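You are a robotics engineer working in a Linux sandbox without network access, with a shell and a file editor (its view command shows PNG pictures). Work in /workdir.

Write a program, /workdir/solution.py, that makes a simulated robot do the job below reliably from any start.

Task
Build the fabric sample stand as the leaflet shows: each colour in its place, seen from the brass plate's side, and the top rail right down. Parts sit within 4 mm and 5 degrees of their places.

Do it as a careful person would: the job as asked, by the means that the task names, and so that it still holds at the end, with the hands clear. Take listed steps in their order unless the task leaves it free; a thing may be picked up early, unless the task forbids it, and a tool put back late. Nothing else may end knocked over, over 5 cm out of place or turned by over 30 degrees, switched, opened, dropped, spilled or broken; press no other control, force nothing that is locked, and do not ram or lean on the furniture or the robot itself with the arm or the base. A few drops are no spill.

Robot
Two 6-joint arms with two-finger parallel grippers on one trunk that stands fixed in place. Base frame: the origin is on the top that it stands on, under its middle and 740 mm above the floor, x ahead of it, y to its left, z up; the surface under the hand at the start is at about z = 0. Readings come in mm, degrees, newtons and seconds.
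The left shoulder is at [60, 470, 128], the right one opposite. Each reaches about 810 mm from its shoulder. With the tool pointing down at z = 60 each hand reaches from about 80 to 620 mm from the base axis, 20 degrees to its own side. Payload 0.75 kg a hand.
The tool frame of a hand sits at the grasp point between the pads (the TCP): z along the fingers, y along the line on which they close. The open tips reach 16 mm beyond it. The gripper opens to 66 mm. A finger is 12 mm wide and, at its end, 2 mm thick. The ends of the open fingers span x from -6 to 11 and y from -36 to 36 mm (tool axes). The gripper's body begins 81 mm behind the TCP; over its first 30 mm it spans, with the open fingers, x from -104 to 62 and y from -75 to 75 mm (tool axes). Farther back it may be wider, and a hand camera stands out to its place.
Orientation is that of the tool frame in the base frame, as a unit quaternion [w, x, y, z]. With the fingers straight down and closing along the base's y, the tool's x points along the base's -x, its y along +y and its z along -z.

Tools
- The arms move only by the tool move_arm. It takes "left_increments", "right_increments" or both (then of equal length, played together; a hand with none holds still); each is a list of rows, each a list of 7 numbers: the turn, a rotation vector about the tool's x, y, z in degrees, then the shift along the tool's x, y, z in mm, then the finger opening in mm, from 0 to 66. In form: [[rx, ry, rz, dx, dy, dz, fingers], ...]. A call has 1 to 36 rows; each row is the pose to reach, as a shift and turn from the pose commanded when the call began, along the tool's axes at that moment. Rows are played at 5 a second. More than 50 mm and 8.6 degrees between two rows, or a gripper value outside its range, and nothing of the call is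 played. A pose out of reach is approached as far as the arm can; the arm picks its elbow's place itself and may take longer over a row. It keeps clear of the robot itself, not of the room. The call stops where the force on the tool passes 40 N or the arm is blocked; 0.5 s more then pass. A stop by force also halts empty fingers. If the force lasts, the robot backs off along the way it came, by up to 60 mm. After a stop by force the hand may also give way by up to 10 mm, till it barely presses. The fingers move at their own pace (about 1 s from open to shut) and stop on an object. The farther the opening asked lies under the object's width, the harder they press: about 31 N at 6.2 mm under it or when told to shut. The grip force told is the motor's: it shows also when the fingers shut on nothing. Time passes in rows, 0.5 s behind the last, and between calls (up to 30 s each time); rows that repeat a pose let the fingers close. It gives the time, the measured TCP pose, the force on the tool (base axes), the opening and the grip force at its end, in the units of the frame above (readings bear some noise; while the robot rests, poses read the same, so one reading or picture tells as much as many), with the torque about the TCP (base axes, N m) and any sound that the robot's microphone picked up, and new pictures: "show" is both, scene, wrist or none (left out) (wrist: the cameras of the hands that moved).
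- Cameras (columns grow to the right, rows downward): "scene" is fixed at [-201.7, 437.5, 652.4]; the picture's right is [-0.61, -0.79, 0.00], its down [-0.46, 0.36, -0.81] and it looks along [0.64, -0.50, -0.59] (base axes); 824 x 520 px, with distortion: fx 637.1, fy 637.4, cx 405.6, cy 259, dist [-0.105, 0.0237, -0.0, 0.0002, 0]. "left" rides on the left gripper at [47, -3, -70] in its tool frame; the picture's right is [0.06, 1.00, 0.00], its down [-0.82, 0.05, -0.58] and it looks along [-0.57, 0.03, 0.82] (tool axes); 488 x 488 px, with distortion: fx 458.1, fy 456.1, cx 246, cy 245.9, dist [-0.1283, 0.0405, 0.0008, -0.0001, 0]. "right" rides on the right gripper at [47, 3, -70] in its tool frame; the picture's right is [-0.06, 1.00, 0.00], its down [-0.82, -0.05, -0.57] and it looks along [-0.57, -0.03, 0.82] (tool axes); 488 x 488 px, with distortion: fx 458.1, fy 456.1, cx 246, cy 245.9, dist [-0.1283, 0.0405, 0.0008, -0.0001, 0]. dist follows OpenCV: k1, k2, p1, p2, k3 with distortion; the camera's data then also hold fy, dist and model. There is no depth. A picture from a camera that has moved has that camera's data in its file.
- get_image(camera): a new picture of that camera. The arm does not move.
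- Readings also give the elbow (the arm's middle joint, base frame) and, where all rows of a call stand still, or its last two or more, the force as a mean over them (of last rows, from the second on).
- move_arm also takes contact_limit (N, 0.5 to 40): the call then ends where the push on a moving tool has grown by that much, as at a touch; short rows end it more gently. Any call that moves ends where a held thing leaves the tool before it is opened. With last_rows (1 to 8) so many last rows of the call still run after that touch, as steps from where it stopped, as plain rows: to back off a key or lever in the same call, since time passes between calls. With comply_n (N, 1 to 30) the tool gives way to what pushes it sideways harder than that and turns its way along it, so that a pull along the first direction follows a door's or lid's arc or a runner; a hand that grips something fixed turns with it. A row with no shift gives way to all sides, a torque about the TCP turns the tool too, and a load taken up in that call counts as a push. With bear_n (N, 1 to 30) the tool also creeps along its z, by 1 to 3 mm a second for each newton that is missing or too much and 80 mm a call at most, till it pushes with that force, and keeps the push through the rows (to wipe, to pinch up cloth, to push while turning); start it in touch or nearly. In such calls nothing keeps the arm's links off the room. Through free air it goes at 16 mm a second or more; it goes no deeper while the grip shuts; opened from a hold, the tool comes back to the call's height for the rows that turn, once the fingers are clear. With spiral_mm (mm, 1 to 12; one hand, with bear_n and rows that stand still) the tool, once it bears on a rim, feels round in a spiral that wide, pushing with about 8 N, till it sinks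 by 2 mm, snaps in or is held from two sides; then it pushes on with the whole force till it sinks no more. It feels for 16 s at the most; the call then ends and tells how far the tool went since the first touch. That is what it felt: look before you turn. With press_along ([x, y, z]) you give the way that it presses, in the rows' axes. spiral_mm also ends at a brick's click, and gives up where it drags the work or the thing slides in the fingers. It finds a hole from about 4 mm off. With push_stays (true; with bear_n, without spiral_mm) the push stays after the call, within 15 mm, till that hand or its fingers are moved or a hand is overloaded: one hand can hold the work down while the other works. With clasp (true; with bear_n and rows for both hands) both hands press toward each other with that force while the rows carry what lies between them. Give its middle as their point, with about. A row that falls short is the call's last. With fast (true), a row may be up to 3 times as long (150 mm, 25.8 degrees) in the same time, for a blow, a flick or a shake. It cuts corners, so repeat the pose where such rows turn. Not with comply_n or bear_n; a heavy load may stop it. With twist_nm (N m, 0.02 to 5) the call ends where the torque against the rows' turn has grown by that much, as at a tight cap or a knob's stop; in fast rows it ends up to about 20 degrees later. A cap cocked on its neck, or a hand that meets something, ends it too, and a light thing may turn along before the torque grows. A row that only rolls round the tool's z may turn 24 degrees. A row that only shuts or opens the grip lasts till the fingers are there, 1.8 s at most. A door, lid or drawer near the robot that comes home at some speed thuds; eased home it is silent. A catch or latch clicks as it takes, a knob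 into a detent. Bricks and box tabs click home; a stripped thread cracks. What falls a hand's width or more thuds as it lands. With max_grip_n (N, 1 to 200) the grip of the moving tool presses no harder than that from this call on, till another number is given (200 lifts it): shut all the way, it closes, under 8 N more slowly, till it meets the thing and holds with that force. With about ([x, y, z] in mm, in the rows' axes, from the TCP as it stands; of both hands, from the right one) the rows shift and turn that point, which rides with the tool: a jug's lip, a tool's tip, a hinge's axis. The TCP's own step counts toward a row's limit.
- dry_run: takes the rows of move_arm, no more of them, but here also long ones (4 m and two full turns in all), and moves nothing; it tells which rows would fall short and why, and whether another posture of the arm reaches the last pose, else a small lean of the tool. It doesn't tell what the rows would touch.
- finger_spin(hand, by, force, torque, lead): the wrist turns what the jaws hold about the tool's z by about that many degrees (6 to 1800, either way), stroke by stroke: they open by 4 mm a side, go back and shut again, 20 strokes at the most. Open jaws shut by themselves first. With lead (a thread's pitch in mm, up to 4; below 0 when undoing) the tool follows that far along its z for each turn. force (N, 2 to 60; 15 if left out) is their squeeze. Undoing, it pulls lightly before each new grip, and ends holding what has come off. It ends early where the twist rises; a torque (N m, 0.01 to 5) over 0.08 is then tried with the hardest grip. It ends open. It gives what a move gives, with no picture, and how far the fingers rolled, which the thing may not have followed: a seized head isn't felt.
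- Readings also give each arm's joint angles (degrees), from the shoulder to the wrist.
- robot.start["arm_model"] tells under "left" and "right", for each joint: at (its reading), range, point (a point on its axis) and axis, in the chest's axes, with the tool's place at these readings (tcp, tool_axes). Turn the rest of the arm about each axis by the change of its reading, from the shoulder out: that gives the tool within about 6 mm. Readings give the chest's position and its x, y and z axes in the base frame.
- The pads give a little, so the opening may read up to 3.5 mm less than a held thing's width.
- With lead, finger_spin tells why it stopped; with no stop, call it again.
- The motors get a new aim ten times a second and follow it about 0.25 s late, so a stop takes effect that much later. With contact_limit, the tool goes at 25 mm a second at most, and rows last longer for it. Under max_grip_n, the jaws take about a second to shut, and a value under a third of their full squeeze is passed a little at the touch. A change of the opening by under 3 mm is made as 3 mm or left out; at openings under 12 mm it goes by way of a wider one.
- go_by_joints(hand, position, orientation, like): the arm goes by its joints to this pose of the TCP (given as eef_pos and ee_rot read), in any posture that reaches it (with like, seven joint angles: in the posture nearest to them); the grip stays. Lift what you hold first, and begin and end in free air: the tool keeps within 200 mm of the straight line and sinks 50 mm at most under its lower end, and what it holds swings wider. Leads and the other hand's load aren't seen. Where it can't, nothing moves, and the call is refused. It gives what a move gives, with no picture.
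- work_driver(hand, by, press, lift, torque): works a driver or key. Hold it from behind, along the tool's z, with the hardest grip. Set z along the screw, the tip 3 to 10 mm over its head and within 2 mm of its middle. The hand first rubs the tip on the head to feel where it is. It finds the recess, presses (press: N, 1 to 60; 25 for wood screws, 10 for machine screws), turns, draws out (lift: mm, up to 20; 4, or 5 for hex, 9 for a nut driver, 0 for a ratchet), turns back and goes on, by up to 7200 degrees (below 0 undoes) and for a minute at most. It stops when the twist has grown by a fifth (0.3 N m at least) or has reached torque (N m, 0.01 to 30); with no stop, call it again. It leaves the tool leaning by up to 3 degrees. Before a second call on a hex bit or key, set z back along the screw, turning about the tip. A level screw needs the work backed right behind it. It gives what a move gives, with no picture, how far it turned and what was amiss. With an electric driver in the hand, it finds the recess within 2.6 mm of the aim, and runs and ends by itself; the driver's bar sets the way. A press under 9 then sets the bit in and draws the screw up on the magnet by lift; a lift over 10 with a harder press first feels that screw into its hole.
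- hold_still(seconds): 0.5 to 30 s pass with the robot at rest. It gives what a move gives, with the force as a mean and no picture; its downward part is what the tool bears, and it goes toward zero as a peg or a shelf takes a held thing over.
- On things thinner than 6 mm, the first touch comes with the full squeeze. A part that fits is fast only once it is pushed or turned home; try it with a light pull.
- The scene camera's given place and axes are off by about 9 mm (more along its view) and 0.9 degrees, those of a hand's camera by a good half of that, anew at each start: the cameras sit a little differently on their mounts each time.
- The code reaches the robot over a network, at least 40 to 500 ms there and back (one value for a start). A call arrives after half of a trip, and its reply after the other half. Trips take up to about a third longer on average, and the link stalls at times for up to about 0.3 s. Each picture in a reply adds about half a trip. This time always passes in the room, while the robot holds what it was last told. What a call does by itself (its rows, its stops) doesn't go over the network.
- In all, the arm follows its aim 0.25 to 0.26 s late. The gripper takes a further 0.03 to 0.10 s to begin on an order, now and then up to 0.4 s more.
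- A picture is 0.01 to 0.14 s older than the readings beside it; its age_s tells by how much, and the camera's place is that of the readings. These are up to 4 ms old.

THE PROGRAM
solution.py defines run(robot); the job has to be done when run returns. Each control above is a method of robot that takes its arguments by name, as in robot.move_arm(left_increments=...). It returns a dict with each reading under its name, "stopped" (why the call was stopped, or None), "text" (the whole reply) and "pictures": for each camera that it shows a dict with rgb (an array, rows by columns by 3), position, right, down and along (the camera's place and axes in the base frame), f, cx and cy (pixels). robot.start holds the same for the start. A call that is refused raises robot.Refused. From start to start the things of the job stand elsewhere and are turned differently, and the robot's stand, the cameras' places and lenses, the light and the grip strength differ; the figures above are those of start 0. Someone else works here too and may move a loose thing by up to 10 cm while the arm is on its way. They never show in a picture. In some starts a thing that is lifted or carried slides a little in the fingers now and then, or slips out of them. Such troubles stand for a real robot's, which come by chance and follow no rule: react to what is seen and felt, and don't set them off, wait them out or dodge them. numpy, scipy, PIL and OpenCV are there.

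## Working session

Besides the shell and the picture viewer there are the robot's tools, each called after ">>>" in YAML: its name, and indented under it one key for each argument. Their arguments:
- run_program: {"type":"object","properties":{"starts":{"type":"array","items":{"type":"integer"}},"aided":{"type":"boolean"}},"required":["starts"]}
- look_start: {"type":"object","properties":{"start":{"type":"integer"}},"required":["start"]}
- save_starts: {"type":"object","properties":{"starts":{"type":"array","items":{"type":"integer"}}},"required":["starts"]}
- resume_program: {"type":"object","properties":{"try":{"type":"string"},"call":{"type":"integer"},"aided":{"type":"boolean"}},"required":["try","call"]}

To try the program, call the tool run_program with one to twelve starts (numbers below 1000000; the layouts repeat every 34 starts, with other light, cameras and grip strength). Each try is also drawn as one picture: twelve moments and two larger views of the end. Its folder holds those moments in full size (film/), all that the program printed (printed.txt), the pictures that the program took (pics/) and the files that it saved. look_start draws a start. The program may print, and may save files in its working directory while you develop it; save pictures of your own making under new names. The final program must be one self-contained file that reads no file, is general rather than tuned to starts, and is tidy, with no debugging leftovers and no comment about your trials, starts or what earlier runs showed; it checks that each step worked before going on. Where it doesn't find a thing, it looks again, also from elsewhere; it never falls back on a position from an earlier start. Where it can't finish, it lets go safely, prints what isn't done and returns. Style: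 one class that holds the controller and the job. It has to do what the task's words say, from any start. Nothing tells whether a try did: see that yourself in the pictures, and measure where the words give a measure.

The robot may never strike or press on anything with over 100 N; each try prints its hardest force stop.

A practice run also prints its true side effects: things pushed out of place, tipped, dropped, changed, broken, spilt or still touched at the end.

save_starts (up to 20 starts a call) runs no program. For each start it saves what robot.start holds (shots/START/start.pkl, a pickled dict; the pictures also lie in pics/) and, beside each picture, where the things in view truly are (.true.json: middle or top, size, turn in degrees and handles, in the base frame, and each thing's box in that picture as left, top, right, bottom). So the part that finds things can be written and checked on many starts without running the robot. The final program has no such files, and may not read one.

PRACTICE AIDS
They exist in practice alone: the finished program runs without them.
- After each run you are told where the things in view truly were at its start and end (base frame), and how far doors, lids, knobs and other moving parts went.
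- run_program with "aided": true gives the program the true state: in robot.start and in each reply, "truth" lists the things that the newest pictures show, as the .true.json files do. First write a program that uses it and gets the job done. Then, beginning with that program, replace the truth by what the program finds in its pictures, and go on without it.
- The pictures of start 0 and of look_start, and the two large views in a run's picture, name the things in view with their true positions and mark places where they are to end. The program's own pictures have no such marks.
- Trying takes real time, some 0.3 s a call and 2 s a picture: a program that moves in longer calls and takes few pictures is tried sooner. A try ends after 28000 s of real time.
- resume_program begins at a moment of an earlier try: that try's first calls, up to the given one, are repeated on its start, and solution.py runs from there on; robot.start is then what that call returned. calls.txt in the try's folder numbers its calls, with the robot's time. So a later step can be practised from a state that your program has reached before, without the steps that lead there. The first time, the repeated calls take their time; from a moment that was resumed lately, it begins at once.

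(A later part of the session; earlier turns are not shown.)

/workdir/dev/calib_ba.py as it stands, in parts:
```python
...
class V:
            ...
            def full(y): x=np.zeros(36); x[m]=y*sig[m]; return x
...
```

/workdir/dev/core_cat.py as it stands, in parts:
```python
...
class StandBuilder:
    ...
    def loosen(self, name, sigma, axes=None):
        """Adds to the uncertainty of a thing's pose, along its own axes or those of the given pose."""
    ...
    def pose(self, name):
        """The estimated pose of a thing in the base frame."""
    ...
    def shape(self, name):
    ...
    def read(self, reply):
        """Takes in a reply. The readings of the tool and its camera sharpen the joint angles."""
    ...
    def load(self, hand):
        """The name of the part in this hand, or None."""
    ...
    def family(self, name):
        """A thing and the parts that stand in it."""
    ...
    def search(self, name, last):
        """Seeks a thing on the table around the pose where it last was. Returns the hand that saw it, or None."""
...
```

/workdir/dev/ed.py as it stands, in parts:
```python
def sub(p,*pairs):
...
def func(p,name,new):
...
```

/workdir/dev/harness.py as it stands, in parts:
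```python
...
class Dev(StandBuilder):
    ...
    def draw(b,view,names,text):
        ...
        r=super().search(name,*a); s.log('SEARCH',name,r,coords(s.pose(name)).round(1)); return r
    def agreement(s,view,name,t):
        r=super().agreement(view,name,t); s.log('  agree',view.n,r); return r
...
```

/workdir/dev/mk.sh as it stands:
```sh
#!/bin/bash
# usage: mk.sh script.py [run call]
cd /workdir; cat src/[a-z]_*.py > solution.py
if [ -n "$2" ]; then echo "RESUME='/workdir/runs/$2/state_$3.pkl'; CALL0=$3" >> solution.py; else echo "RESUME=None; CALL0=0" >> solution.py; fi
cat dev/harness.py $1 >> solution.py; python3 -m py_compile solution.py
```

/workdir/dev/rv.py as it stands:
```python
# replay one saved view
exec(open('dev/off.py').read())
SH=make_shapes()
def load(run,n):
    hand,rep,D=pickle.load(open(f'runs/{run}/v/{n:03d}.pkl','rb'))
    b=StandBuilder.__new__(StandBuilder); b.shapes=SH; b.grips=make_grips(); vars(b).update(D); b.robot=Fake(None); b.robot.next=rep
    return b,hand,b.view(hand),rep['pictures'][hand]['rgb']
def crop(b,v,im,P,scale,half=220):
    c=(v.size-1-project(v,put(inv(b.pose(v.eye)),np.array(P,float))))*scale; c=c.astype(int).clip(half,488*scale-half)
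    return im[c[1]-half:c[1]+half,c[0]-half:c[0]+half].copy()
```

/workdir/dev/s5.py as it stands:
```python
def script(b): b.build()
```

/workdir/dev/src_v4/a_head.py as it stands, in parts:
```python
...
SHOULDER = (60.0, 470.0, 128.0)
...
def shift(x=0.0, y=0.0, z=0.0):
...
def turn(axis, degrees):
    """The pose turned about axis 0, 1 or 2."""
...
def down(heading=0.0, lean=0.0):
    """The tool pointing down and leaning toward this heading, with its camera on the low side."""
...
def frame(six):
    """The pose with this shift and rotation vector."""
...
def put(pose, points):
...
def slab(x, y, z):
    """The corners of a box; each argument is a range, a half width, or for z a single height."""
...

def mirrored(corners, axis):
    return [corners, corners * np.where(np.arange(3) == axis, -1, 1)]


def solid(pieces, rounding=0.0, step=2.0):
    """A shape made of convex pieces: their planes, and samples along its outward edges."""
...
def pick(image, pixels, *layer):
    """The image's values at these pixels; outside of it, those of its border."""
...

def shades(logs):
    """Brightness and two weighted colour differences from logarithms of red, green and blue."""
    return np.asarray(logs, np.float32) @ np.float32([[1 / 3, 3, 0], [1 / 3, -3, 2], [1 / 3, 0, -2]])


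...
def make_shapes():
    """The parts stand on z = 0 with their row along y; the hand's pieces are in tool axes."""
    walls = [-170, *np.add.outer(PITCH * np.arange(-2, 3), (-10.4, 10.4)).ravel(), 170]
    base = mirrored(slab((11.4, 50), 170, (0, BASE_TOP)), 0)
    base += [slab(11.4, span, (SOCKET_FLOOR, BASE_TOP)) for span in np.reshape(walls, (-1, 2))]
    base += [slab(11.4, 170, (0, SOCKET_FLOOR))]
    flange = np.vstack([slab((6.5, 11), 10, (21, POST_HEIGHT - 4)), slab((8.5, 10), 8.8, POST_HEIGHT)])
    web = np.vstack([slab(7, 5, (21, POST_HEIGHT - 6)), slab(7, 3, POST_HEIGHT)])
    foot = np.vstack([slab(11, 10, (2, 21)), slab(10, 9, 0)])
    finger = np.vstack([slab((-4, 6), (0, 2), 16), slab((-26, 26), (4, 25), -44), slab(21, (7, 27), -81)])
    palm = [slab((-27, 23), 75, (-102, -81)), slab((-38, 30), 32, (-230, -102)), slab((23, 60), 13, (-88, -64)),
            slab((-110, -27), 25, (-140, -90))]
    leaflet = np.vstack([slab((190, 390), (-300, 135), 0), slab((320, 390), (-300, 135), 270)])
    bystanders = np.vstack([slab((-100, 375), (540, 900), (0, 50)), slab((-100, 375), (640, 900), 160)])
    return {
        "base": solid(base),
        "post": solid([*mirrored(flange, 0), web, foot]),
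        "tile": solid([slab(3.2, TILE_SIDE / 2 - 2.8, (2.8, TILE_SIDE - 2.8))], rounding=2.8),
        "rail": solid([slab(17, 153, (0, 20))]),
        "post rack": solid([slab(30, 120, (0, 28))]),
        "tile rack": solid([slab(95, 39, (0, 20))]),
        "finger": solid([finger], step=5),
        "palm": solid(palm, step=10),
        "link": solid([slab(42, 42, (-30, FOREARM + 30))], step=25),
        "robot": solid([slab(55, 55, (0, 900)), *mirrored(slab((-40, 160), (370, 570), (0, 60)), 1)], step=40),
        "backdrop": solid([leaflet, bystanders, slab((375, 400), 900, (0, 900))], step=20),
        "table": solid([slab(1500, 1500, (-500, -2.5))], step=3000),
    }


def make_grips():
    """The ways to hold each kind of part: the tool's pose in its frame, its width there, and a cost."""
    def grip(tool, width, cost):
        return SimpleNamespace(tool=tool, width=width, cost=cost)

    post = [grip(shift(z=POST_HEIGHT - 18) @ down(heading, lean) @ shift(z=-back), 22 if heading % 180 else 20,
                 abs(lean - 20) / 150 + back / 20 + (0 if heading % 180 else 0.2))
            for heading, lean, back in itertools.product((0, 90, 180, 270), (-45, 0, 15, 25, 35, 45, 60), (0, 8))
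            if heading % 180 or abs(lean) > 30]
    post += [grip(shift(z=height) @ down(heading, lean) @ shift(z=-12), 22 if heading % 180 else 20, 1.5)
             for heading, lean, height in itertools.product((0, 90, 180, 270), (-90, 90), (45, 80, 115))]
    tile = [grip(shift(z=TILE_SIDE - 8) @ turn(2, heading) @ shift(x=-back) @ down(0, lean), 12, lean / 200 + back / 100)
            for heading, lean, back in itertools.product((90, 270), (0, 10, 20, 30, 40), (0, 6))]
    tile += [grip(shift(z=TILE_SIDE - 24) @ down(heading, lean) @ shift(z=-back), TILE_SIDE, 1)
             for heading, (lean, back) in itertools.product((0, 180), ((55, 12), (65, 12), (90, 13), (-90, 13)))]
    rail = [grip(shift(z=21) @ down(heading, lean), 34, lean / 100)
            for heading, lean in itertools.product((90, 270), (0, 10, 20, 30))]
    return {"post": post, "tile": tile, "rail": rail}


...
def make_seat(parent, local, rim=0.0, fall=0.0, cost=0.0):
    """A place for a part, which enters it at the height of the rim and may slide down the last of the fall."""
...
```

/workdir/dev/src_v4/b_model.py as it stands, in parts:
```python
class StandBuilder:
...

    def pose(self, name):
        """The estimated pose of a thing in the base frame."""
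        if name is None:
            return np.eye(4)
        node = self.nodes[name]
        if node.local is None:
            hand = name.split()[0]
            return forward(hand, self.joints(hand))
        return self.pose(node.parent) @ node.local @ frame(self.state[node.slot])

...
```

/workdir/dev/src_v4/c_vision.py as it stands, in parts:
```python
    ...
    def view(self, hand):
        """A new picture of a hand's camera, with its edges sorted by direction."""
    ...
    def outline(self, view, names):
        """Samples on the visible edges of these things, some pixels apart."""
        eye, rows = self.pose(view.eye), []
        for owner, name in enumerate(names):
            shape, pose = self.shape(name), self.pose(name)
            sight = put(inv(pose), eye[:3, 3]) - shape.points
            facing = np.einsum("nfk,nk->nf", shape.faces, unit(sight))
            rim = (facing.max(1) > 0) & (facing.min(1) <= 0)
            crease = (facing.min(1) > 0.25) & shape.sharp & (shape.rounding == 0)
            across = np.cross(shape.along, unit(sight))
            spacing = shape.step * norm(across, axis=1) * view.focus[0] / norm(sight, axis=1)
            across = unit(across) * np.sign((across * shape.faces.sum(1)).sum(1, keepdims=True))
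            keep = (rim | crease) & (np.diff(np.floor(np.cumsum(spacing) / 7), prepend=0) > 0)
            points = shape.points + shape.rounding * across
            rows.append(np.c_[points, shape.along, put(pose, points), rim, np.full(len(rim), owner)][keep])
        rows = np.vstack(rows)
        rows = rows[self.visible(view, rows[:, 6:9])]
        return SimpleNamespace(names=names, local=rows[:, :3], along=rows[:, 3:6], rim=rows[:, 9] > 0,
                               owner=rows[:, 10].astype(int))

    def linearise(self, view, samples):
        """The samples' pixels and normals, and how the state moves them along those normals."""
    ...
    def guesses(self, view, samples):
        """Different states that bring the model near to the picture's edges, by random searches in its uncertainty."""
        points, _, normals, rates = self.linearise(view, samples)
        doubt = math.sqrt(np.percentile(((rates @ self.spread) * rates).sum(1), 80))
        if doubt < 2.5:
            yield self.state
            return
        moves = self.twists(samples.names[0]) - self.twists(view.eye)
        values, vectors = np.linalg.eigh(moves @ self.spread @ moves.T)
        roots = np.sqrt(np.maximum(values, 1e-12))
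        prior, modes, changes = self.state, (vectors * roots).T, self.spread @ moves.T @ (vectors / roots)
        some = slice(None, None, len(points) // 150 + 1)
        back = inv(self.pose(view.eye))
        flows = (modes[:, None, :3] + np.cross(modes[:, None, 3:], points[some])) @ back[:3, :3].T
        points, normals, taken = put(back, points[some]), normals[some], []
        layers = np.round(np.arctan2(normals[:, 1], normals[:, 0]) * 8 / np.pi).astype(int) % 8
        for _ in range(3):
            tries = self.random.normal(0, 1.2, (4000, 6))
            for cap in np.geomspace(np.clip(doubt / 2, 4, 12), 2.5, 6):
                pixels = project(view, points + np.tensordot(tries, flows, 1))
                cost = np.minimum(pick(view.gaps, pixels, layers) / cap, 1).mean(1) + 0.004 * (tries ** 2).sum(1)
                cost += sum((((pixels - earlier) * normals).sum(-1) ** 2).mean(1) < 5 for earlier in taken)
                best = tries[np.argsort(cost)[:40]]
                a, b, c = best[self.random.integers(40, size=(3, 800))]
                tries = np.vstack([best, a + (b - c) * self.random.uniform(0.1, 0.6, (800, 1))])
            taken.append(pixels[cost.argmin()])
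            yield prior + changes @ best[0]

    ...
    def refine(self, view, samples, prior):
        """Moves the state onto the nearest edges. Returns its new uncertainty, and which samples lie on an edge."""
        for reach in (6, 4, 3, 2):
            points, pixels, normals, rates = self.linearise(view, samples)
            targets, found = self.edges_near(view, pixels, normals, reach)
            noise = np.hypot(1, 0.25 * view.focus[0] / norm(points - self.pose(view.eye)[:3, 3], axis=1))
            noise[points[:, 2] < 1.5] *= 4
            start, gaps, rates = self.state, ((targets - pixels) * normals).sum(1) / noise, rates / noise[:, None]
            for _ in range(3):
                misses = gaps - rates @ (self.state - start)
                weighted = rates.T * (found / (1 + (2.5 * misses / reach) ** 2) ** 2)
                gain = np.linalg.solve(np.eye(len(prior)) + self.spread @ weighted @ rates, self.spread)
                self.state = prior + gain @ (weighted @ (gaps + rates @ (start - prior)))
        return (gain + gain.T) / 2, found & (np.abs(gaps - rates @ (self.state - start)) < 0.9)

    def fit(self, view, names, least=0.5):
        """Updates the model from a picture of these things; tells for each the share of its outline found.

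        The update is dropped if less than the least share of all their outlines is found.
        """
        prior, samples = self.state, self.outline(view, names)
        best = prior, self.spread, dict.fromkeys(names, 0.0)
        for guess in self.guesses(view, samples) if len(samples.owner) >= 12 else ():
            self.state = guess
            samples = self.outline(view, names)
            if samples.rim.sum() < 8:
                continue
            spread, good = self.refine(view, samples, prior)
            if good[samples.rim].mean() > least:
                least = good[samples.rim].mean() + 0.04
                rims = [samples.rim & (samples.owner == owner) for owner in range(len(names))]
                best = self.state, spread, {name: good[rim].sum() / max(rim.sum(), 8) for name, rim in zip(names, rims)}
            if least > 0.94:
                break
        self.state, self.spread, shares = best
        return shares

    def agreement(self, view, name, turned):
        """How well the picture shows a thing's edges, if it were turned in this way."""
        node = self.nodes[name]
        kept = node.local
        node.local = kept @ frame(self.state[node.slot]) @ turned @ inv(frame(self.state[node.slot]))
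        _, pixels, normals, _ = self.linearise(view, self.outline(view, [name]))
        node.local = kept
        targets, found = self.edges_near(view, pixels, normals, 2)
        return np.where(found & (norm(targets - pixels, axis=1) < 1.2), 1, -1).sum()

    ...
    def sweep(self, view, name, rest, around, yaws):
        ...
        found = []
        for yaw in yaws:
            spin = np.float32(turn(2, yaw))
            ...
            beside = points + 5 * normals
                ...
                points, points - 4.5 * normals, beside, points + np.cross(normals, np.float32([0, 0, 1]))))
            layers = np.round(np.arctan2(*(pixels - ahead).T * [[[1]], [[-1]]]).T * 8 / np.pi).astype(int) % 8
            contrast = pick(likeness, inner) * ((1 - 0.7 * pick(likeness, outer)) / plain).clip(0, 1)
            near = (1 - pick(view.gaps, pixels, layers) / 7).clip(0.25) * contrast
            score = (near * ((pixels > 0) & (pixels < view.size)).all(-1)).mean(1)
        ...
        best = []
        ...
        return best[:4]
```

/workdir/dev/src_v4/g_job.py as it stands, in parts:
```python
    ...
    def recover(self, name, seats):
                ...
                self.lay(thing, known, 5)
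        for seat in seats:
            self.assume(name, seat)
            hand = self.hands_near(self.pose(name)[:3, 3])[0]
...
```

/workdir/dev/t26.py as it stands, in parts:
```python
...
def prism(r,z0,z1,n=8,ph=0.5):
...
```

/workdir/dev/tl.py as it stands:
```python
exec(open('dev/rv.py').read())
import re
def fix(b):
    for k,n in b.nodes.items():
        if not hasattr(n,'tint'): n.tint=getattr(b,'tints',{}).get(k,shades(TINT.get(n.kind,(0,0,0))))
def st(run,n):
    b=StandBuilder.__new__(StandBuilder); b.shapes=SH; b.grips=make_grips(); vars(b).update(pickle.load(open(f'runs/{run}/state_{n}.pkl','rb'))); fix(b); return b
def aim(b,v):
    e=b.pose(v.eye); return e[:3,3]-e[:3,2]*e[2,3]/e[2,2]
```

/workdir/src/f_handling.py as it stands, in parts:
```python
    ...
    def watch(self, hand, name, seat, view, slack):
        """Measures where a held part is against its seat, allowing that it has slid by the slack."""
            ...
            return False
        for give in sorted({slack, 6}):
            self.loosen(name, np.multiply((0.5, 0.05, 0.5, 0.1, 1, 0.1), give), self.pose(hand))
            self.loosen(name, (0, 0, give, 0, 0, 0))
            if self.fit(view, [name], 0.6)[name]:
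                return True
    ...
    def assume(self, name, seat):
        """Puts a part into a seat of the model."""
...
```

View /workdir/dev/a.png

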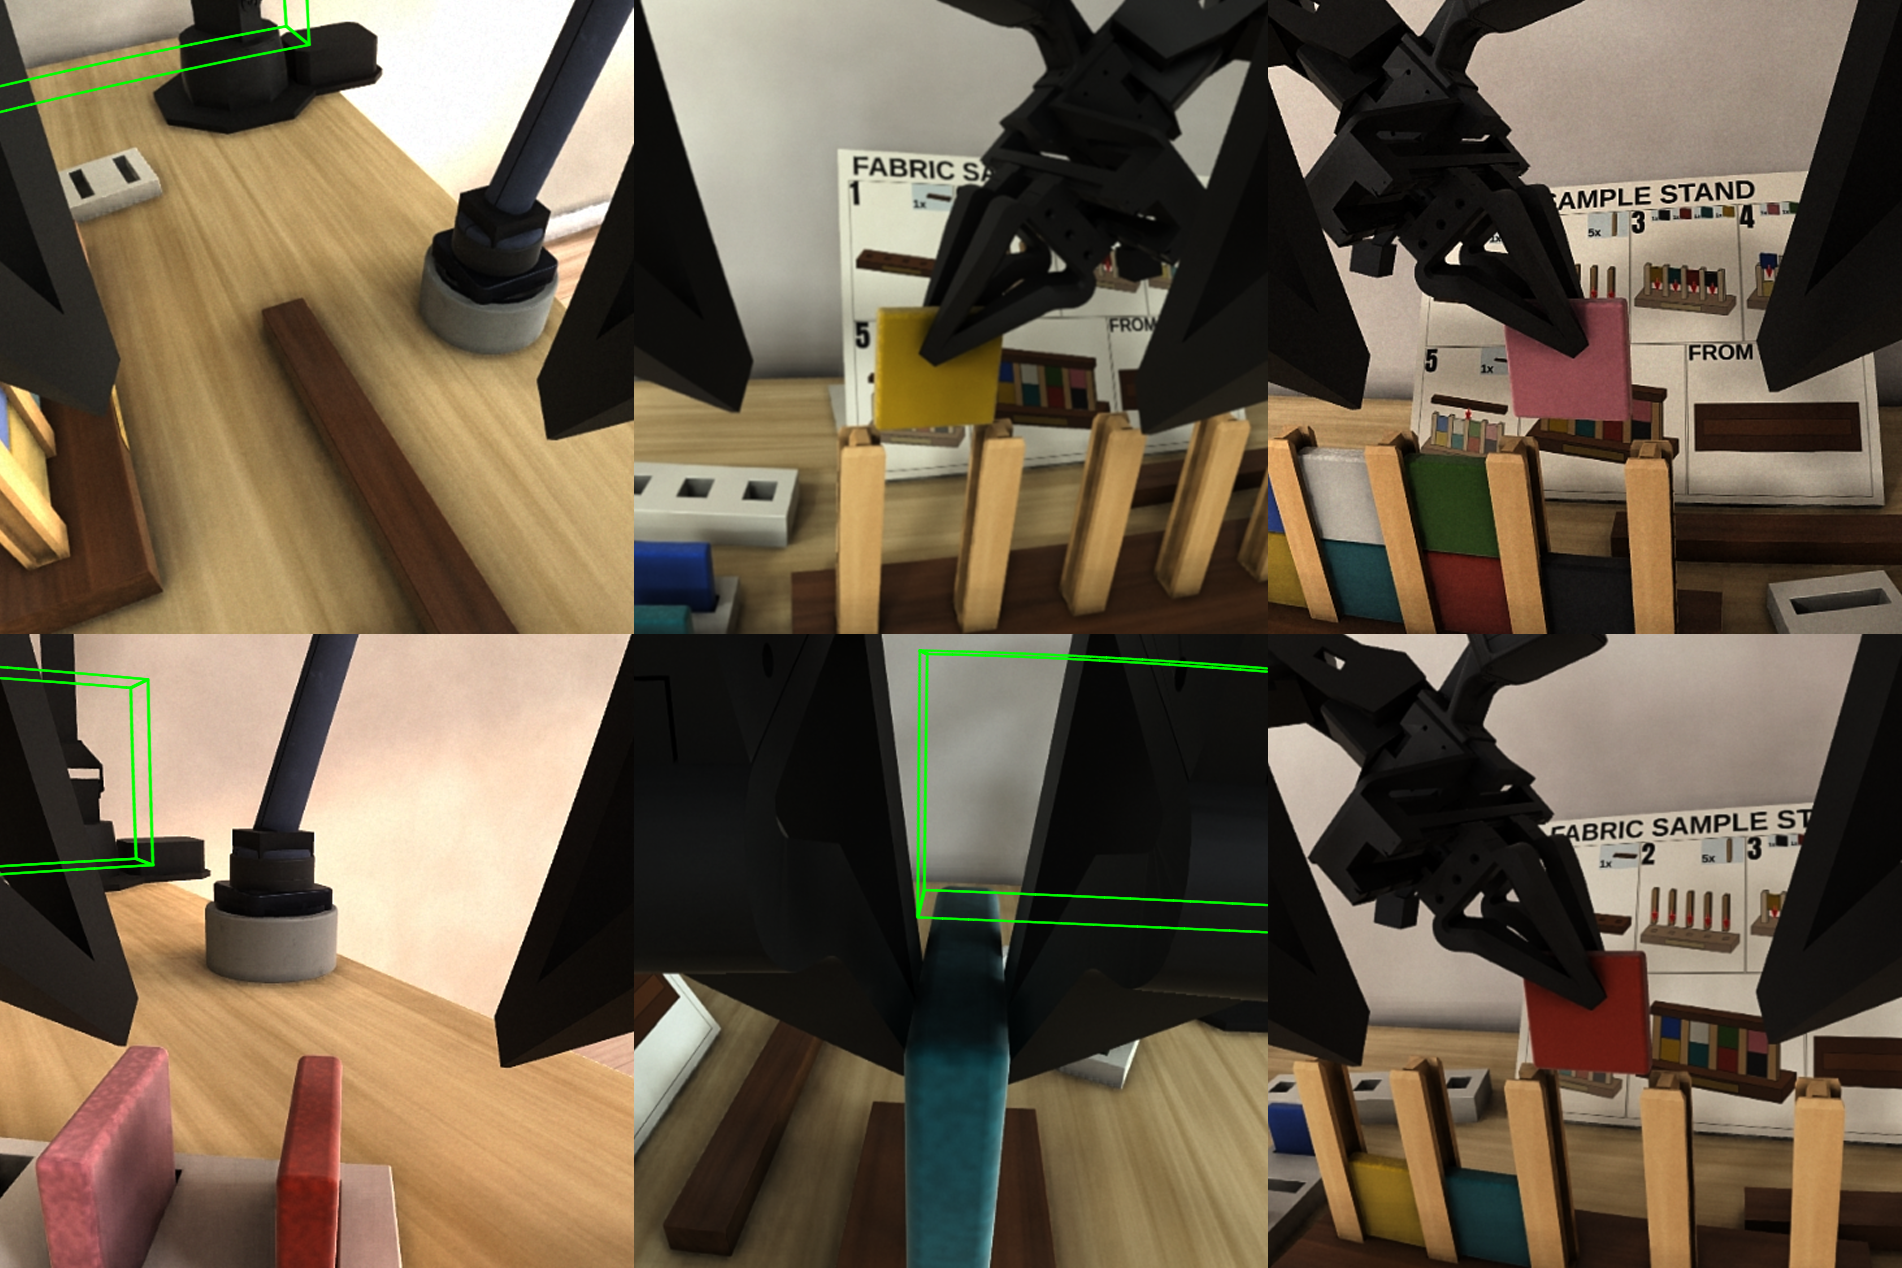

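View /workdir/runs/024_start28/film/10_795s.png

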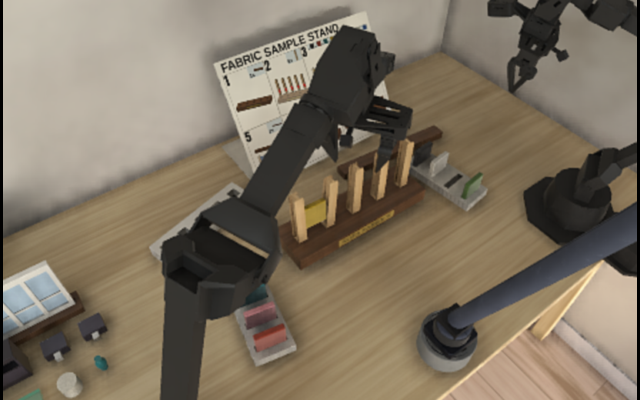

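```bash
cd /workdir && cat dev/ed.py && python3 - <<'EOF'
import sys; sys.path.insert(0,'dev')
from ed import *
sub('src/a_head.py',
('''def mirrored(corners, axis):''','''def drum(radius, z):
    """The corners of an upright eight-sided prism."""
    return np.array([put(turn(2, angle), np.array([radius, 0, h])) for angle in np.arange(22.5, 360, 45) for h in z])


def mirrored(corners, axis):'''),
('''    return {
        "base": solid(base),''','''    walls = [slab((375, 400), 900, (0, 900)), slab((-600, 400), (-690, -665), (0, 900))]
    mounts = [drum(radius, z) + (SHOULDER[0], side * SHOULDER[1], 0)
              for radius, z in ((114, (0, 12)), (70, (0, 150))) for side in (1, -1)]
    return {
        "base": solid(base),'''),
('''    walls = [-170, *np''','''    ribs = [-170, *np'''),
('''np.reshape(walls, (-1, 2))''','''np.reshape(ribs, (-1, 2))'''),
('''solid([slab(55, 55, (0, 900)), *mirrored(slab((-40, 160), (370, 570), (0, 60)), 1)], step=40)''','''solid([slab(55, 55, (0, 900)), *mounts], step=40)'''),
('''solid([leaflet, bystanders, slab((375, 400), 900, (0, 900))], step=20)''','''solid([leaflet, bystanders, *walls], step=20)'''),
('''    rail = [grip(shift(z=21) @ down(heading, lean), 34, lean / 100)
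            for heading, lean in itertools.product((90, 270), (0, 10, 20, 30))]''',
'''    rail = [grip(shift(0, along, 21) @ down(heading, lean), 34, lean / 100 + abs(along) / 50)
            for heading, lean, along in itertools.product((90, 270), (0, 10, 20, 30), (0, -60, 60, -115, 115))]'''))
sub('src/c_vision.py',
('''            rows.append(np.c_[points, shape.along, put(pose, points), rim, np.full(len(rim), owner)][keep])''',
'''            end = (self.nodes[name].kind == "rail") & (np.abs(shape.along[:, 1]) < 0.5)
            rows.append(np.c_[points, shape.along, put(pose, points), rim, end, np.full(len(rim), owner)][keep])'''),
('''                               owner=rows[:, 10].astype(int))''','''                               end=rows[:, 10] > 0, owner=rows[:, 11].astype(int))'''))
func('src/c_vision.py','fit','''    def fit(self, view, names, least=0.5):
        """Updates the model from a picture of these things; tells for each the share of its outline found.

        The update is dropped if less than the least share of all their outlines is found.
        The rail's ends count apart, since its long edges match wherever it lies along them.
        """
        def share(chosen):
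            ends = chosen & samples.end
            return good[chosen].sum() / max(chosen.sum(), 8) * (good[ends].sum() + 1) / (ends.sum() + 1)

        prior, samples = self.state, self.outline(view, names)
        best = prior, self.spread, dict.fromkeys(names, 0.0)
        for guess in self.guesses(view, samples) if len(samples.owner) >= 12 else ():
            self.state = guess
            samples = self.outline(view, names)
            if samples.rim.sum() < 8:
                continue
            spread, good = self.refine(view, samples, prior)
            if share(samples.rim) > least:
                least = share(samples.rim) + 0.04
                shares = {name: share(samples.rim & (samples.owner == owner)) for owner, name in enumerate(names)}
                best = self.state, spread, shares
            if least > 0.94:
                break
        self.state, self.spread, shares = best
        return shares
''')
sub('src/f_handling.py',
('''        for give in sorted({slack, 6}):
            self.loosen(name, np.multiply((0.5, 0.05, 0.5, 0.1, 1, 0.1), give), self.pose(hand))
            self.loosen(name, (0, 0, give, 0, 0, 0))
''','''        for give, stray in sorted({(slack, 0), (6, 0), (6, self.shape(name).high[1] / 3)}):
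            self.loosen(name, np.multiply((0.5, 0.05, 0.5, 0.1, 1, 0.1), give), self.pose(hand))
            self.loosen(name, (0, stray, give, 0, 0, 0))
'''))
sub('src/g_job.py',
('''        for seat in seats:
            self.assume(name, seat)''','''        for seat in filter(lambda seat: seat.parent, seats):
            self.assume(name, seat)'''))
EOF
cat > dev/t29.py <<'EOF'
exec(open('dev/tl.py').read())
rng=np.random.default_rng(1); bad=0;tot=0;fail=0
for f in sorted(glob.glob('runs/02[4-7]_*/out.txt')):
    run=f.split('/')[1]; L=open(f).read().split('\n'); ns=sorted({int(m[1]) for l in L for m in [re.search(r"fit (\d+) l {'rail': ",l)] if m})
    for n in ns[:1] if run!='027_start28' else ns[::3]:
      for rep in range(1 if run=='027_start28' else 4):
        b,h,v,rgb=load(run,n); fix(b); par=b.nodes['rail'].parent
        if par!='right': continue
        T=[t for t in b.robot.next['truth'] if 'top rail' in t['name']][0]; P=[t for t in b.robot.next['truth'] if 'grooved' in t['name']]
        y0=min((-100,-50,0),key=lambda y:abs(y-b.pose('base')[1,3]))
        d=0 if run=='027_start28' else rng.choice([-1,1])*rng.uniform(8,100)
        b.nodes['rail'].local=b.nodes['rail'].local@shift(y=d); b.loosen('right posture',(1.5,1.5,1.5,.3,.3,.3))
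        t=time.time(); ok=b.watch('right','rail',make_seat('base',np.eye(4)),v,6)
        e=(inv(b.pose('base'))@b.pose('rail')@shift(z=10))[1,3]-(T['centre'][1]-y0)
        print(run,n,round(d),ok,round(e,1),round(time.time()-t,1)); tot+=1; bad+=ok and abs(e)>4; fail+=not ok
print(tot,bad,fail)
EOF
python3 dev/t29.py | awk '{printf "%s | ", $0; if(NR%4==0) print ""}'
```

```text
def sub(p,*pairs):
    p='/workdir/'+p; s=open(p).read()
    for a,b in pairs:
        assert s.count(a)==1,(p,a,s.count(a))
        s=s.replace(a,b)
    open(p,'w').write(s)
def func(p,name,new):
    import re
    p='/workdir/'+p; s=open(p).read()
    m=re.search(r'^( *)def '+name+r'\(',s,re.M); ind=m[1]
    e=re.compile(r'\n\n+(?= {0,%d}\S)'%len(ind)).search(s,m.end())
    end=e.start()+1 if e else len(s)
    open(p,'w').write(s[:m.start()]+new.strip('\n')+'\n'+s[end:])
024_start20 116 -95 False -92.9 0.5 | 024_start20 116 21 True 7.3 0.6 | 024_start20 116 37 True -0.4 0.5 | 024_start20 116 47 True 2.4 0.7 | 
024_start23 115 -46 True -1.4 0.5 | 024_start23 115 59 True -1.6 0.6 | 024_start23 115 -77 True -1.1 0.4 | 024_start23 115 -58 True -1.3 0.4 | 
024_start24 118 81 False 79.4 0.5 | 024_start24 118 -36 True -1.2 0.5 | 024_start24 118 -20 True -12.5 0.3 | 024_start24 118 -45 True -50.5 0.5 | 
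024_start25 119 32 True -1.2 0.5 | 024_start25 119 -77 True -3.8 0.5 | 024_start25 119 -53 True -3.7 0.6 | 024_start25 119 -98 True -3.9 0.4 | 
027_start27 147 75 True 74.2 0.5 | 027_start27 147 58 True -0.1 0.8 | 027_start27 147 23 True -2.1 0.7 | 027_start27 147 -97 True -2.0 0.6 | 
027_start28 130 0 False -98.0 0.9 | 027_start28 134 0 False -89.6 1.0 | 027_start28 138 0 False -90.9 0.9 | 027_start28 142 0 False -87.0 0.9 | 
027_start28 146 0 False -85.6 1.4 | 027_start28 149 0 False -85.6 1.1 | 027_start28 153 0 False -85.1 1.0 | 027_start28 157 0 False -81.7 0.7 | 
027_start28 179 0 False -107.7 1.0 | 027_start29 125 -19 True -2.4 0.7 | 027_start29 125 65 True 1.7 0.8 | 027_start29 125 -64 True -2.4 0.6 | 
027_start29 125 92 False 91.1 0.7 | 027_start31 126 -57 True -59.9 0.5 | 027_start31 126 -50 True -55.4 0.6 | 027_start31 126 -67 True -2.3 0.5 | 
027_start31 126 -86 True -2.3 0.5 | 027_start33 127 -32 True -1.6 0.6 | 027_start33 127 85 False 83.1 0.8 | 027_start33 127 55 True -1.8 0.7 | 
027_start33 127 77 True -1.8 0.6 | 41 6 13 | 
```

```bash
cd /workdir && cat > dev/t30.py <<'EOF'
exec(open('dev/tl.py').read())
ims=[]
for run,n,d in (('024_start20',116,21),('024_start24',118,-20),('024_start24',118,-45),('027_start27',147,75),('027_start31',126,-57),('027_start31',126,-50)):
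    b,h,v,rgb=load(run,n); fix(b)
    b.nodes['rail'].local=b.nodes['rail'].local@shift(y=d); b.loosen('right posture',(1.5,1.5,1.5,.3,.3,.3))
    f=b.fit; R=[]
    b.fit=lambda *a:(R.append(f(*a)),R[-1])[1]
    ok=b.watch('right','rail',make_seat('base',np.eye(4)),v,6)
    ims.append(draw(b,v,['rail'],rgb,1.3,f'{d} {ok} '+' '.join(f"{r['rail']:.2f}" for r in R[1:])))
cv2.imwrite('dev/a.png',np.vstack([np.hstack(ims[:3]),np.hstack(ims[3:])]))
EOF
python3 dev/t30.py
```

```text
(no output)
```

View /workdir/dev/a.png

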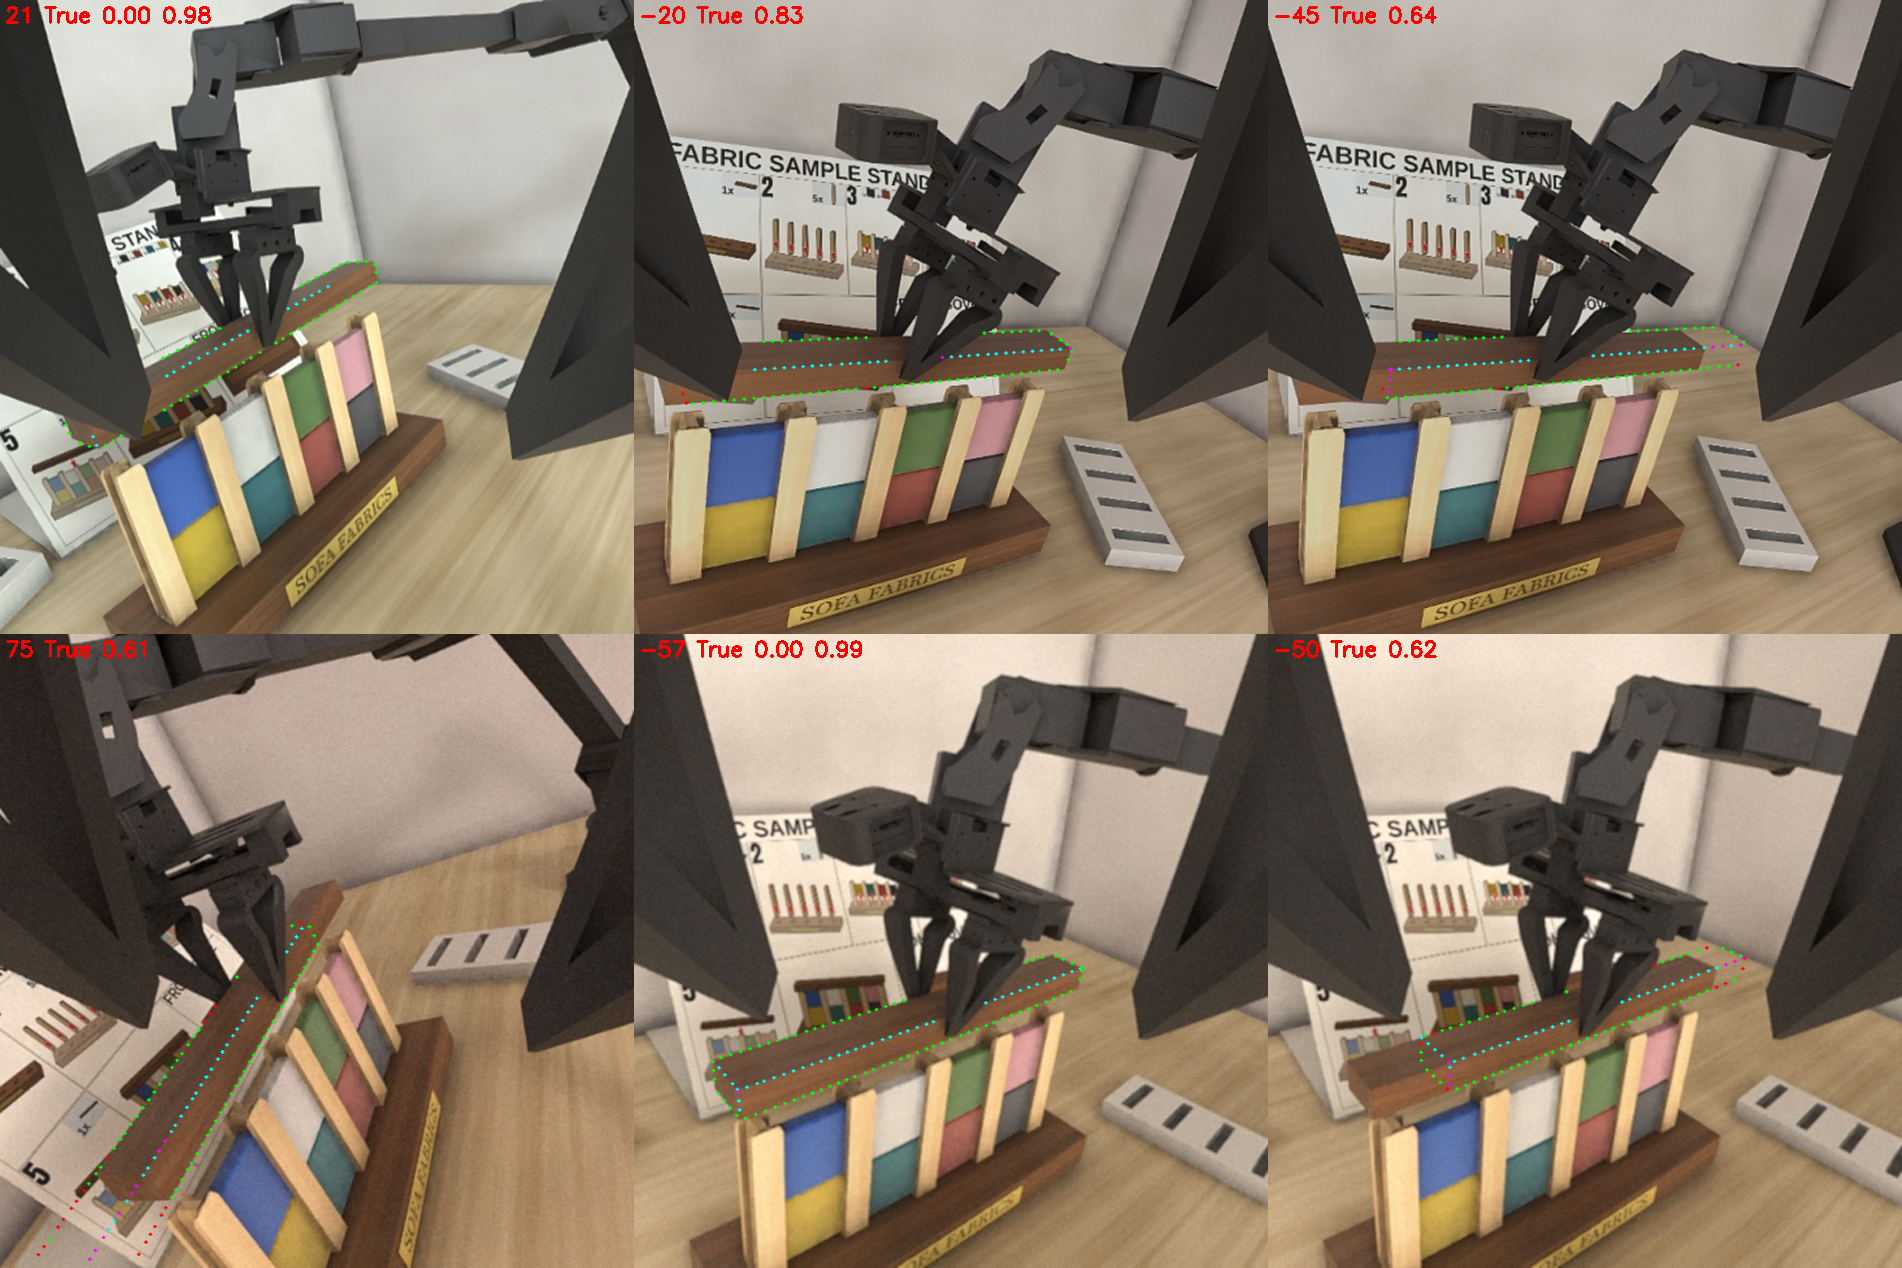

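```bash
cd /workdir && python3 - <<'EOF'
import sys; sys.path.insert(0,'dev')
from ed import *
sub('src/a_head.py',
('''def shades(logs):''','''def edge_gaps(view, pixels, normals):
    """How far each pixel lies from a strong edge that runs across its normal."""
    return pick(view.gaps, pixels, np.round(np.arctan2(normals[..., 1], normals[..., 0]) * 8 / np.pi).astype(int) % 8)


def shades(logs):'''))
sub('src/b_model.py',
('''    def pose(self, name):''','''    def nudge(self, name, move):
        """Moves a thing in the model, along its own axes."""
        node = self.nodes[name]
        estimate = frame(self.state[node.slot])
        node.local = node.local @ estimate @ move @ inv(estimate)

    def pose(self, name):'''))
sub('src/c_vision.py',
('''        layers = np.round(np.arctan2(normals[:, 1], normals[:, 0]) * 8 / np.pi).astype(int) % 8
        for _ in range(3):''','''        for _ in range(3):'''),
('''np.minimum(pick(view.gaps, pixels, layers) / cap, 1)''','''np.minimum(edge_gaps(view, pixels, normals) / cap, 1)'''),
('''            layers = np.round(np.arctan2(*(pixels - ahead).T * [[[1]], [[-1]]]).T * 8 / np.pi).astype(int) % 8
''',''),
('''(1 - pick(view.gaps, pixels, layers) / 7)''','''(1 - edge_gaps(view, pixels, (pixels - ahead)[..., ::-1] * (-1, 1)) / 7)'''),
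('''        return (gain + gain.T) / 2, found & (np.abs(gaps - rates @ (self.state - start)) < 0.9)''',
'''        found &= ~samples.end | (edge_gaps(view, pixels, normals) < 3)
        return (gain + gain.T) / 2, found & (np.abs(gaps - rates @ (self.state - start)) < 0.9)'''),
('''            if share(samples.rim) > least:
                least = share(samples.rim) + 0.04
''','''            if good[samples.rim].mean() > least:
                least = good[samples.rim].mean() + 0.04
'''))
func('src/c_vision.py','agreement','''    def agreement(self, view, name, move):
        """How well the picture shows a thing's edges, if it were moved in this way."""
        self.nudge(name, move)
        samples = self.outline(view, [name])
        _, pixels, normals, _ = self.linearise(view, samples)
        self.nudge(name, inv(move))
        return (1 - edge_gaps(view, pixels, normals).clip(0.5, 4) / 2) @ (samples.rim * (1 + 2 * samples.end))

    def centre(self, view, name):
        """Slides the model's rail along itself to where its ends are seen."""
        prior = self.state.copy(), self.spread.copy()
        self.loosen(name, (1, 0, 3, 3, 1, 1))
        self.fit(view, [name])
        best = max((shift(y=along) for along in range(-120, 121, 2)), key=lambda move: self.agreement(view, name, move))
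        self.state, self.spread = prior
        self.nudge(name, best)
''')
sub('src/f_handling.py',
('''        for give, stray in sorted({(slack, 0), (6, 0), (6, self.shape(name).high[1] / 3)}):
''','''        if self.nodes[name].kind == "rail" and slack > 1:
            self.centre(view, name)
        for give in sorted({slack, 6}):
'''),
('''(0, stray, give, 0, 0, 0)''','''(0, 0, give, 0, 0, 0)'''),
('''            if self.fit(view, [name], 0.6)[name]:''','''            if self.fit(view, [name], 0.6)[name] > 0.5:'''))
EOF
python3 dev/t29.py | awk '{printf "%s | ", $0; if(NR%4==0) print ""}'; cat > dev/t31.py <<'EOF'
exec(open('dev/tl.py').read())
out=[]
for f in sorted(glob.glob('runs/02[2-7]_*/out.txt')):
    run=f.split('/')[1]; L=open(f).read().split('\n'); ns=sorted({int(m[1]) for l in L for m in [re.search(r"fit (\d+) .*'rail': ",l)] if m}); o=[]
    for n in ns:
        b,h,v,rgb=load(run,n); fix(b); par=b.nodes['rail'].parent
        if par==h: continue
        b.loosen(h+' posture',(1,1,1,.15,.15,.15))
        if par: r=b.fit(v,b.family('base'))
        if par!='base': b.loosen('rail',(2,2,2,1,1,1) ); r=b.fit(v,['rail'])
        o.append(f"{n}{str(par)[0]}:{r['rail']:.2f}")
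    if o: print(run,' '.join(o))
EOF
python3 dev/t31.py
```

```text
024_start20 116 -95 True 0.1 1.4 | 024_start20 116 21 True -0.5 1.4 | 024_start20 116 37 True -0.2 2.1 | 024_start20 116 47 True 0.5 1.3 | 
024_start23 115 -46 True -1.4 1.6 | 024_start23 115 59 True -1.5 1.4 | 024_start23 115 -77 True -1.4 2.4 | 024_start23 115 -58 True -1.6 1.3 | 
024_start24 118 81 True -1.0 1.7 | 024_start24 118 -36 True -1.0 1.7 | 024_start24 118 -20 True -1.0 1.3 | 024_start24 118 -45 True -0.9 1.7 | 
024_start25 119 32 True -0.9 1.5 | 024_start25 119 -77 True -1.1 1.8 | 024_start25 119 -53 True -1.0 1.5 | 024_start25 119 -98 True -0.9 1.6 | 
027_start27 147 75 True -2.0 1.6 | 027_start27 147 58 True -1.9 2.8 | 027_start27 147 23 True -1.6 1.7 | 027_start27 147 -97 True -2.1 1.7 | 
027_start28 130 0 True -0.7 1.4 | 027_start28 134 0 True -5.6 1.8 | 027_start28 138 0 True -5.1 1.5 | 027_start28 142 0 True -3.8 1.6 | 
027_start28 146 0 True -2.4 2.0 | 027_start28 149 0 True -2.0 1.6 | 027_start28 153 0 True -1.9 1.5 | 027_start28 157 0 False 37.3 1.8 | 
027_start28 179 0 True -6.3 1.6 | 027_start29 125 -19 True -2.4 1.6 | 027_start29 125 65 True -2.4 1.6 | 027_start29 125 -64 True -2.4 1.8 | 
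027_start29 125 92 True -2.3 1.5 | 027_start31 126 -57 True -2.2 2.0 | 027_start31 126 -50 True -2.5 1.6 | 027_start31 126 -67 True -2.3 1.7 | 
027_start31 126 -86 True -2.2 1.5 | 027_start33 127 -32 True -1.7 1.4 | 027_start33 127 85 True -1.8 1.4 | 027_start33 127 55 True -1.7 1.7 | 
027_start33 127 77 True -1.7 1.6 | 41 3 1 | 022_start17 125N:0.99 131N:0.15 132N:1.00 133r:0.00 135r:0.00 136r:0.94 137r:0.97 138r:0.97 140r:0.95 141r:0.82 142r:0.79 143r:0.91 145r:0.74 146r:1.00 147r:0.98 148r:0.87 150r:0.85 151r:1.00 152r:0.98 153b:0.89
024_start20 115N:0.87 116r:0.79 118r:0.89 119r:1.00 120r:1.00 121b:1.00
024_start23 114N:1.00 115r:0.96 117r:0.90 118r:1.00 119r:0.97 120b:1.00
024_start24 117N:0.95 118r:0.98 120r:0.94 121r:1.00 122r:1.00 123b:1.00
024_start25 118N:0.92 119r:0.99 121r:0.89 122r:0.93 123r:0.91 124b:0.91
027_start27 123N:0.00 130N:0.18 131N:0.00 132N:0.78 133N:0.00 140N:0.22 141N:0.00 142b:0.05 143b:0.04 146N:0.95 147r:0.96 149r:0.97 150r:0.97 151r:0.97 152b:1.00
027_start28 129N:1.00 130r:0.05 132r:0.05 133r:0.20 134r:0.25 135r:0.05 137r:0.10 138r:0.05 139r:0.17 141r:0.06 142r:0.23 143r:0.28 144r:0.05 146r:0.28 147r:0.21 148r:0.26 149r:0.06 151r:0.17 152r:0.06 153r:0.05 154r:0.04 156r:0.15 157r:0.06 158r:0.06 159r:0.13 160N:0.14 166N:0.14 167N:0.10 168N:0.04 169N:0.10 170N:0.00 171b:0.03 172b:0.02 175N:0.10 176r:0.12 178r:0.07 179r:0.28 180r:0.05 181b:0.04 182b:0.05
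027_start29 124N:0.98 125r:0.97 127r:0.99 128r:0.99 129r:0.95 130b:0.98
027_start31 125N:1.00 126r:0.99 128r:0.92 129r:0.91 130r:0.97 131b:0.94
027_start33 126N:0.89 127r:0.95 129r:0.92 130r:0.97 131r:0.96 132b:0.83
```

```bash
cd /workdir && sed -i "s/    def agreement(s,view,name,t):/    def centre(s,view,name):\n        m=s.pose(name); super().centre(view,name); s.log('  CENTRE',coords(inv(m)@s.pose(name)).round(1))\n    def agreement(s,view,name,t):\n        if name=='rail': return super().agreement(view,name,t)/" dev/harness.py && ls runs/027_start28/state* && dev/mk.sh dev/s5.py 027_start28 504
```

```text
runs/027_start28/state_118.pkl
runs/027_start28/state_150.pkl
runs/027_start28/state_175.pkl
runs/027_start28/state_204.pkl
runs/027_start28/state_245.pkl
runs/027_start28/state_280.pkl
runs/027_start28/state_310.pkl
runs/027_start28/state_359.pkl
runs/027_start28/state_393.pkl
runs/027_start28/state_428.pkl
runs/027_start28/state_458.pkl
runs/027_start28/state_50.pkl
runs/027_start28/state_504.pkl
runs/027_start28/state_626.pkl
runs/027_start28/state_710.pkl
runs/027_start28/state_82.pkl
```

>>> resume_program:
  try: "027_start28"
  call: 504
  aided: true

```text
start 28: the program ran to its end; ended at 1539 s after 35 calls; force stops 0; side effects: none; picture: runs/028_start28/film.png
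truly, at the start (base frame, mm): grooved post middle [475.0, 321.0, 81.0], turned -74.0 degrees; grooved post middle [488.0, 275.0, 81.0], turned -74.0 degrees; grooved post middle [502.0, 229.0, 81.0], turned -74.0 degrees; grooved post middle [515.0, 183.0, 81.0], turned -74.0 degrees; grooved post middle [529.0, 137.0, 81.0], turned -74.0 degrees; fabric tile middle [277.0, -304.0, 34.0], turned -82.0 degrees; fabric tile middle [272.0, 238.0, 34.0], turned -100.0 degrees; fabric tile middle [178.0, 255.0, 34.0], turned -100.0 degrees; fabric tile middle [372.0, -291.0, 34.0], turned -82.0 degrees; fabric tile middle [319.0, 230.0, 34.0], turned -100.0 degrees; fabric tile middle [325.0, -298.0, 34.0], turned -82.0 degrees; fabric tile middle [229.0, -310.0, 34.0], turned -82.0 degrees; fabric tile middle [225.0, 247.0, 34.0], turned -100.0 degrees; top rail middle [446.0, -263.0, 10.0], turned -94.0 degrees; tile holder middle [301.0, -301.0, 10.0], turned -82.0 degrees; tile holder middle [249.0, 242.0, 10.0], turned -100.0 degrees
truly, at the end (base frame, mm): grooved post middle [335.0, -185.0, 85.0], turned -90.0 degrees; grooved post middle [335.0, -118.0, 85.0], turned -90.0 degrees; grooved post middle [335.0, -50.0, 85.0], turned -90.0 degrees; grooved post middle [335.0, 18.0, 85.0], turned -90.0 degrees; grooved post middle [335.0, 86.0, 85.0], turned -90.0 degrees; fabric tile middle [336.0, 53.0, 62.0], turned -90.0 degrees; fabric tile middle [335.0, -15.0, 62.0], turned -90.0 degrees; fabric tile middle [335.0, -84.0, 62.0], turned -90.0 degrees; fabric tile middle [334.0, -152.0, 62.0], turned -90.0 degrees; fabric tile middle [336.0, 53.0, 119.0], turned -90.0 degrees; fabric tile middle [335.0, -15.0, 119.0], turned -90.0 degrees; fabric tile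 middle [334.0, -83.0, 119.0], turned -90.0 degrees; fabric tile middle [335.0, -151.0, 119.0], turned -90.0 degrees; top rail middle [335.0, -48.0, 159.0], turned -90.0 degrees; tile holder middle [299.0, -302.0, 10.0], turned -82.0 degrees; tile holder middle [250.0, 242.0, 10.0], turned -100.0 degrees
The stand is built.
```

```bash
cd /workdir && grep -v " fit " runs/028_start28/out.txt | cut -c1-200 | head -40; dev/mk.sh dev/s5.py 027_start30 400
```

```text
[504 t1446 c0] STEPS [('the yellow tile', 'right tile 1'), ('the teal tile', 'left tile 2'), ('the red tile', 'left tile 0'), ('the black tile', 'right tile 3'), ('the blue tile', 'left tile 3'), ('th
[504 t1446 c1] PLAN rail right lean 10 [-0. -1.] to [335. -48. 149.  -0.  -0.  -0.] fall 0.0
[509 t1458 c2]   trim 1 [ 0.1 -0.5 -0.2] [-0.  -0.2 -0.3]
[510 t1460 c2]   trim 0 [-1.1  0.5 -0.9] [0.1 0.1 0.4]
[512 t1465 c2] TAKE rail True 33.5 [ 0.  -0.1  2.1  0.1 -0.   0. ]
[516 t1486 c5]   CENTRE [ 0. 98.  0.  0.  0.  0.]
[516 t1486 c5]   watch True hd -52 rel [-1.  98.1 30.1 -0.8  0.5  0.2] slip [-0.4  0.   0.2 -0.3  0.2  0.2] est [334.4  50.1 188.4] [-0.9  0.4 -0.2] true ([333.0, 48.0, 188.0], -89.0, 1)
[518 t1494 c5]   slid [ 0.3  0.1 15.  -0.2 -0.1  0.1] [12.0, 14.9, 3.3] 33.5
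[524 t1501 c5]   trim 6 [ 0.1 -0.4  5.6 -0.  -0.4  6.3] [ 0.1 -0.1  0. ]
[525 t1502 c5]   watch True hd -52 rel [ 0.4 -1.5 14.4  0.2 -0.1  0.1] slip [-1.3 -1.4 -0.2 -0.2  0.2  0.6] est [335.2 -49.7 172.9] [ 0.2 -0.2 -0.3] true ([334.0, -50.0, 173.0], -90.0, 1)
[527 t1507 c6]   watch True hd -58 rel [ 0.8 -1.4 15.3  0.3 -0.3  0. ] slip [-1.3 -1.5 -0.2 -0.2  0.2  0.6] est [335.6 -49.6 173.8] [ 0.2 -0.3 -0.3] true ([335.0, -50.0, 173.0], -90.0, 1)
[528 t1509 c6]   trim 1 [ 0.2 -0.   4.7  0.1 -0.   7.3] [ 0.5 -0.1  0. ]
[529 t1510 c6]   watch True hd -58 rel [ 0.  -0.3 14.1  0.4 -0.1  0.1] slip [-1.3 -1.5 -0.5 -0.3  0.2  0.6] est [334.8 -48.5 172.5] [ 0.4 -0.1 -0.3] true ([334.0, -49.0, 172.0], -90.0, 1)
[529 t1510 c6]   trim 0 [ 0.1 -0.3  4.5 -0.1 -0.3  6.6] [ 0.4 -0.1  0.1]
[530 t1512 c6]   slid [ 0.7  0.2  2.3 -0.6  0.7  0. ] dip 10.8 [ 0.05  1.32  0.05 -0.14 -0.09  0.11] [-5.3, -8.2, -2.5]
[531 t1514 c6]   slid [ 1.1  1.2 -0.6 -0.8  1.   0. ] dip 7.8 [ 0.02  0.52 -0.25  0.07  0.09  0.  ] [-10.3, -12.4, -0.6]
[532 t1516 c6]   slid [ 0.5  0.9  1.2  0.3 -0.4 -0. ] [11.6, 12.8, 5.6] 33.5
[536 t1526 c8] CONFIRM rail True base est [336.1 -47.3 158.3] [-0.2  0.8 -0.7] true ([335.0, -48.0, 159.0], -90.0, 0)
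[536 t1526 c8] LEAVE rail True [ 1.   0.8 -0.1 -0.1  0.9 -0.3] est [336.1 -47.3 158.3] [-0.2  0.8 -0.7] true ([335.0, -48.0, 159.0], -90.0, 0)
[536 t1526 c8] INSTALL rail True
[536 t1526 c8] MARK rail
```

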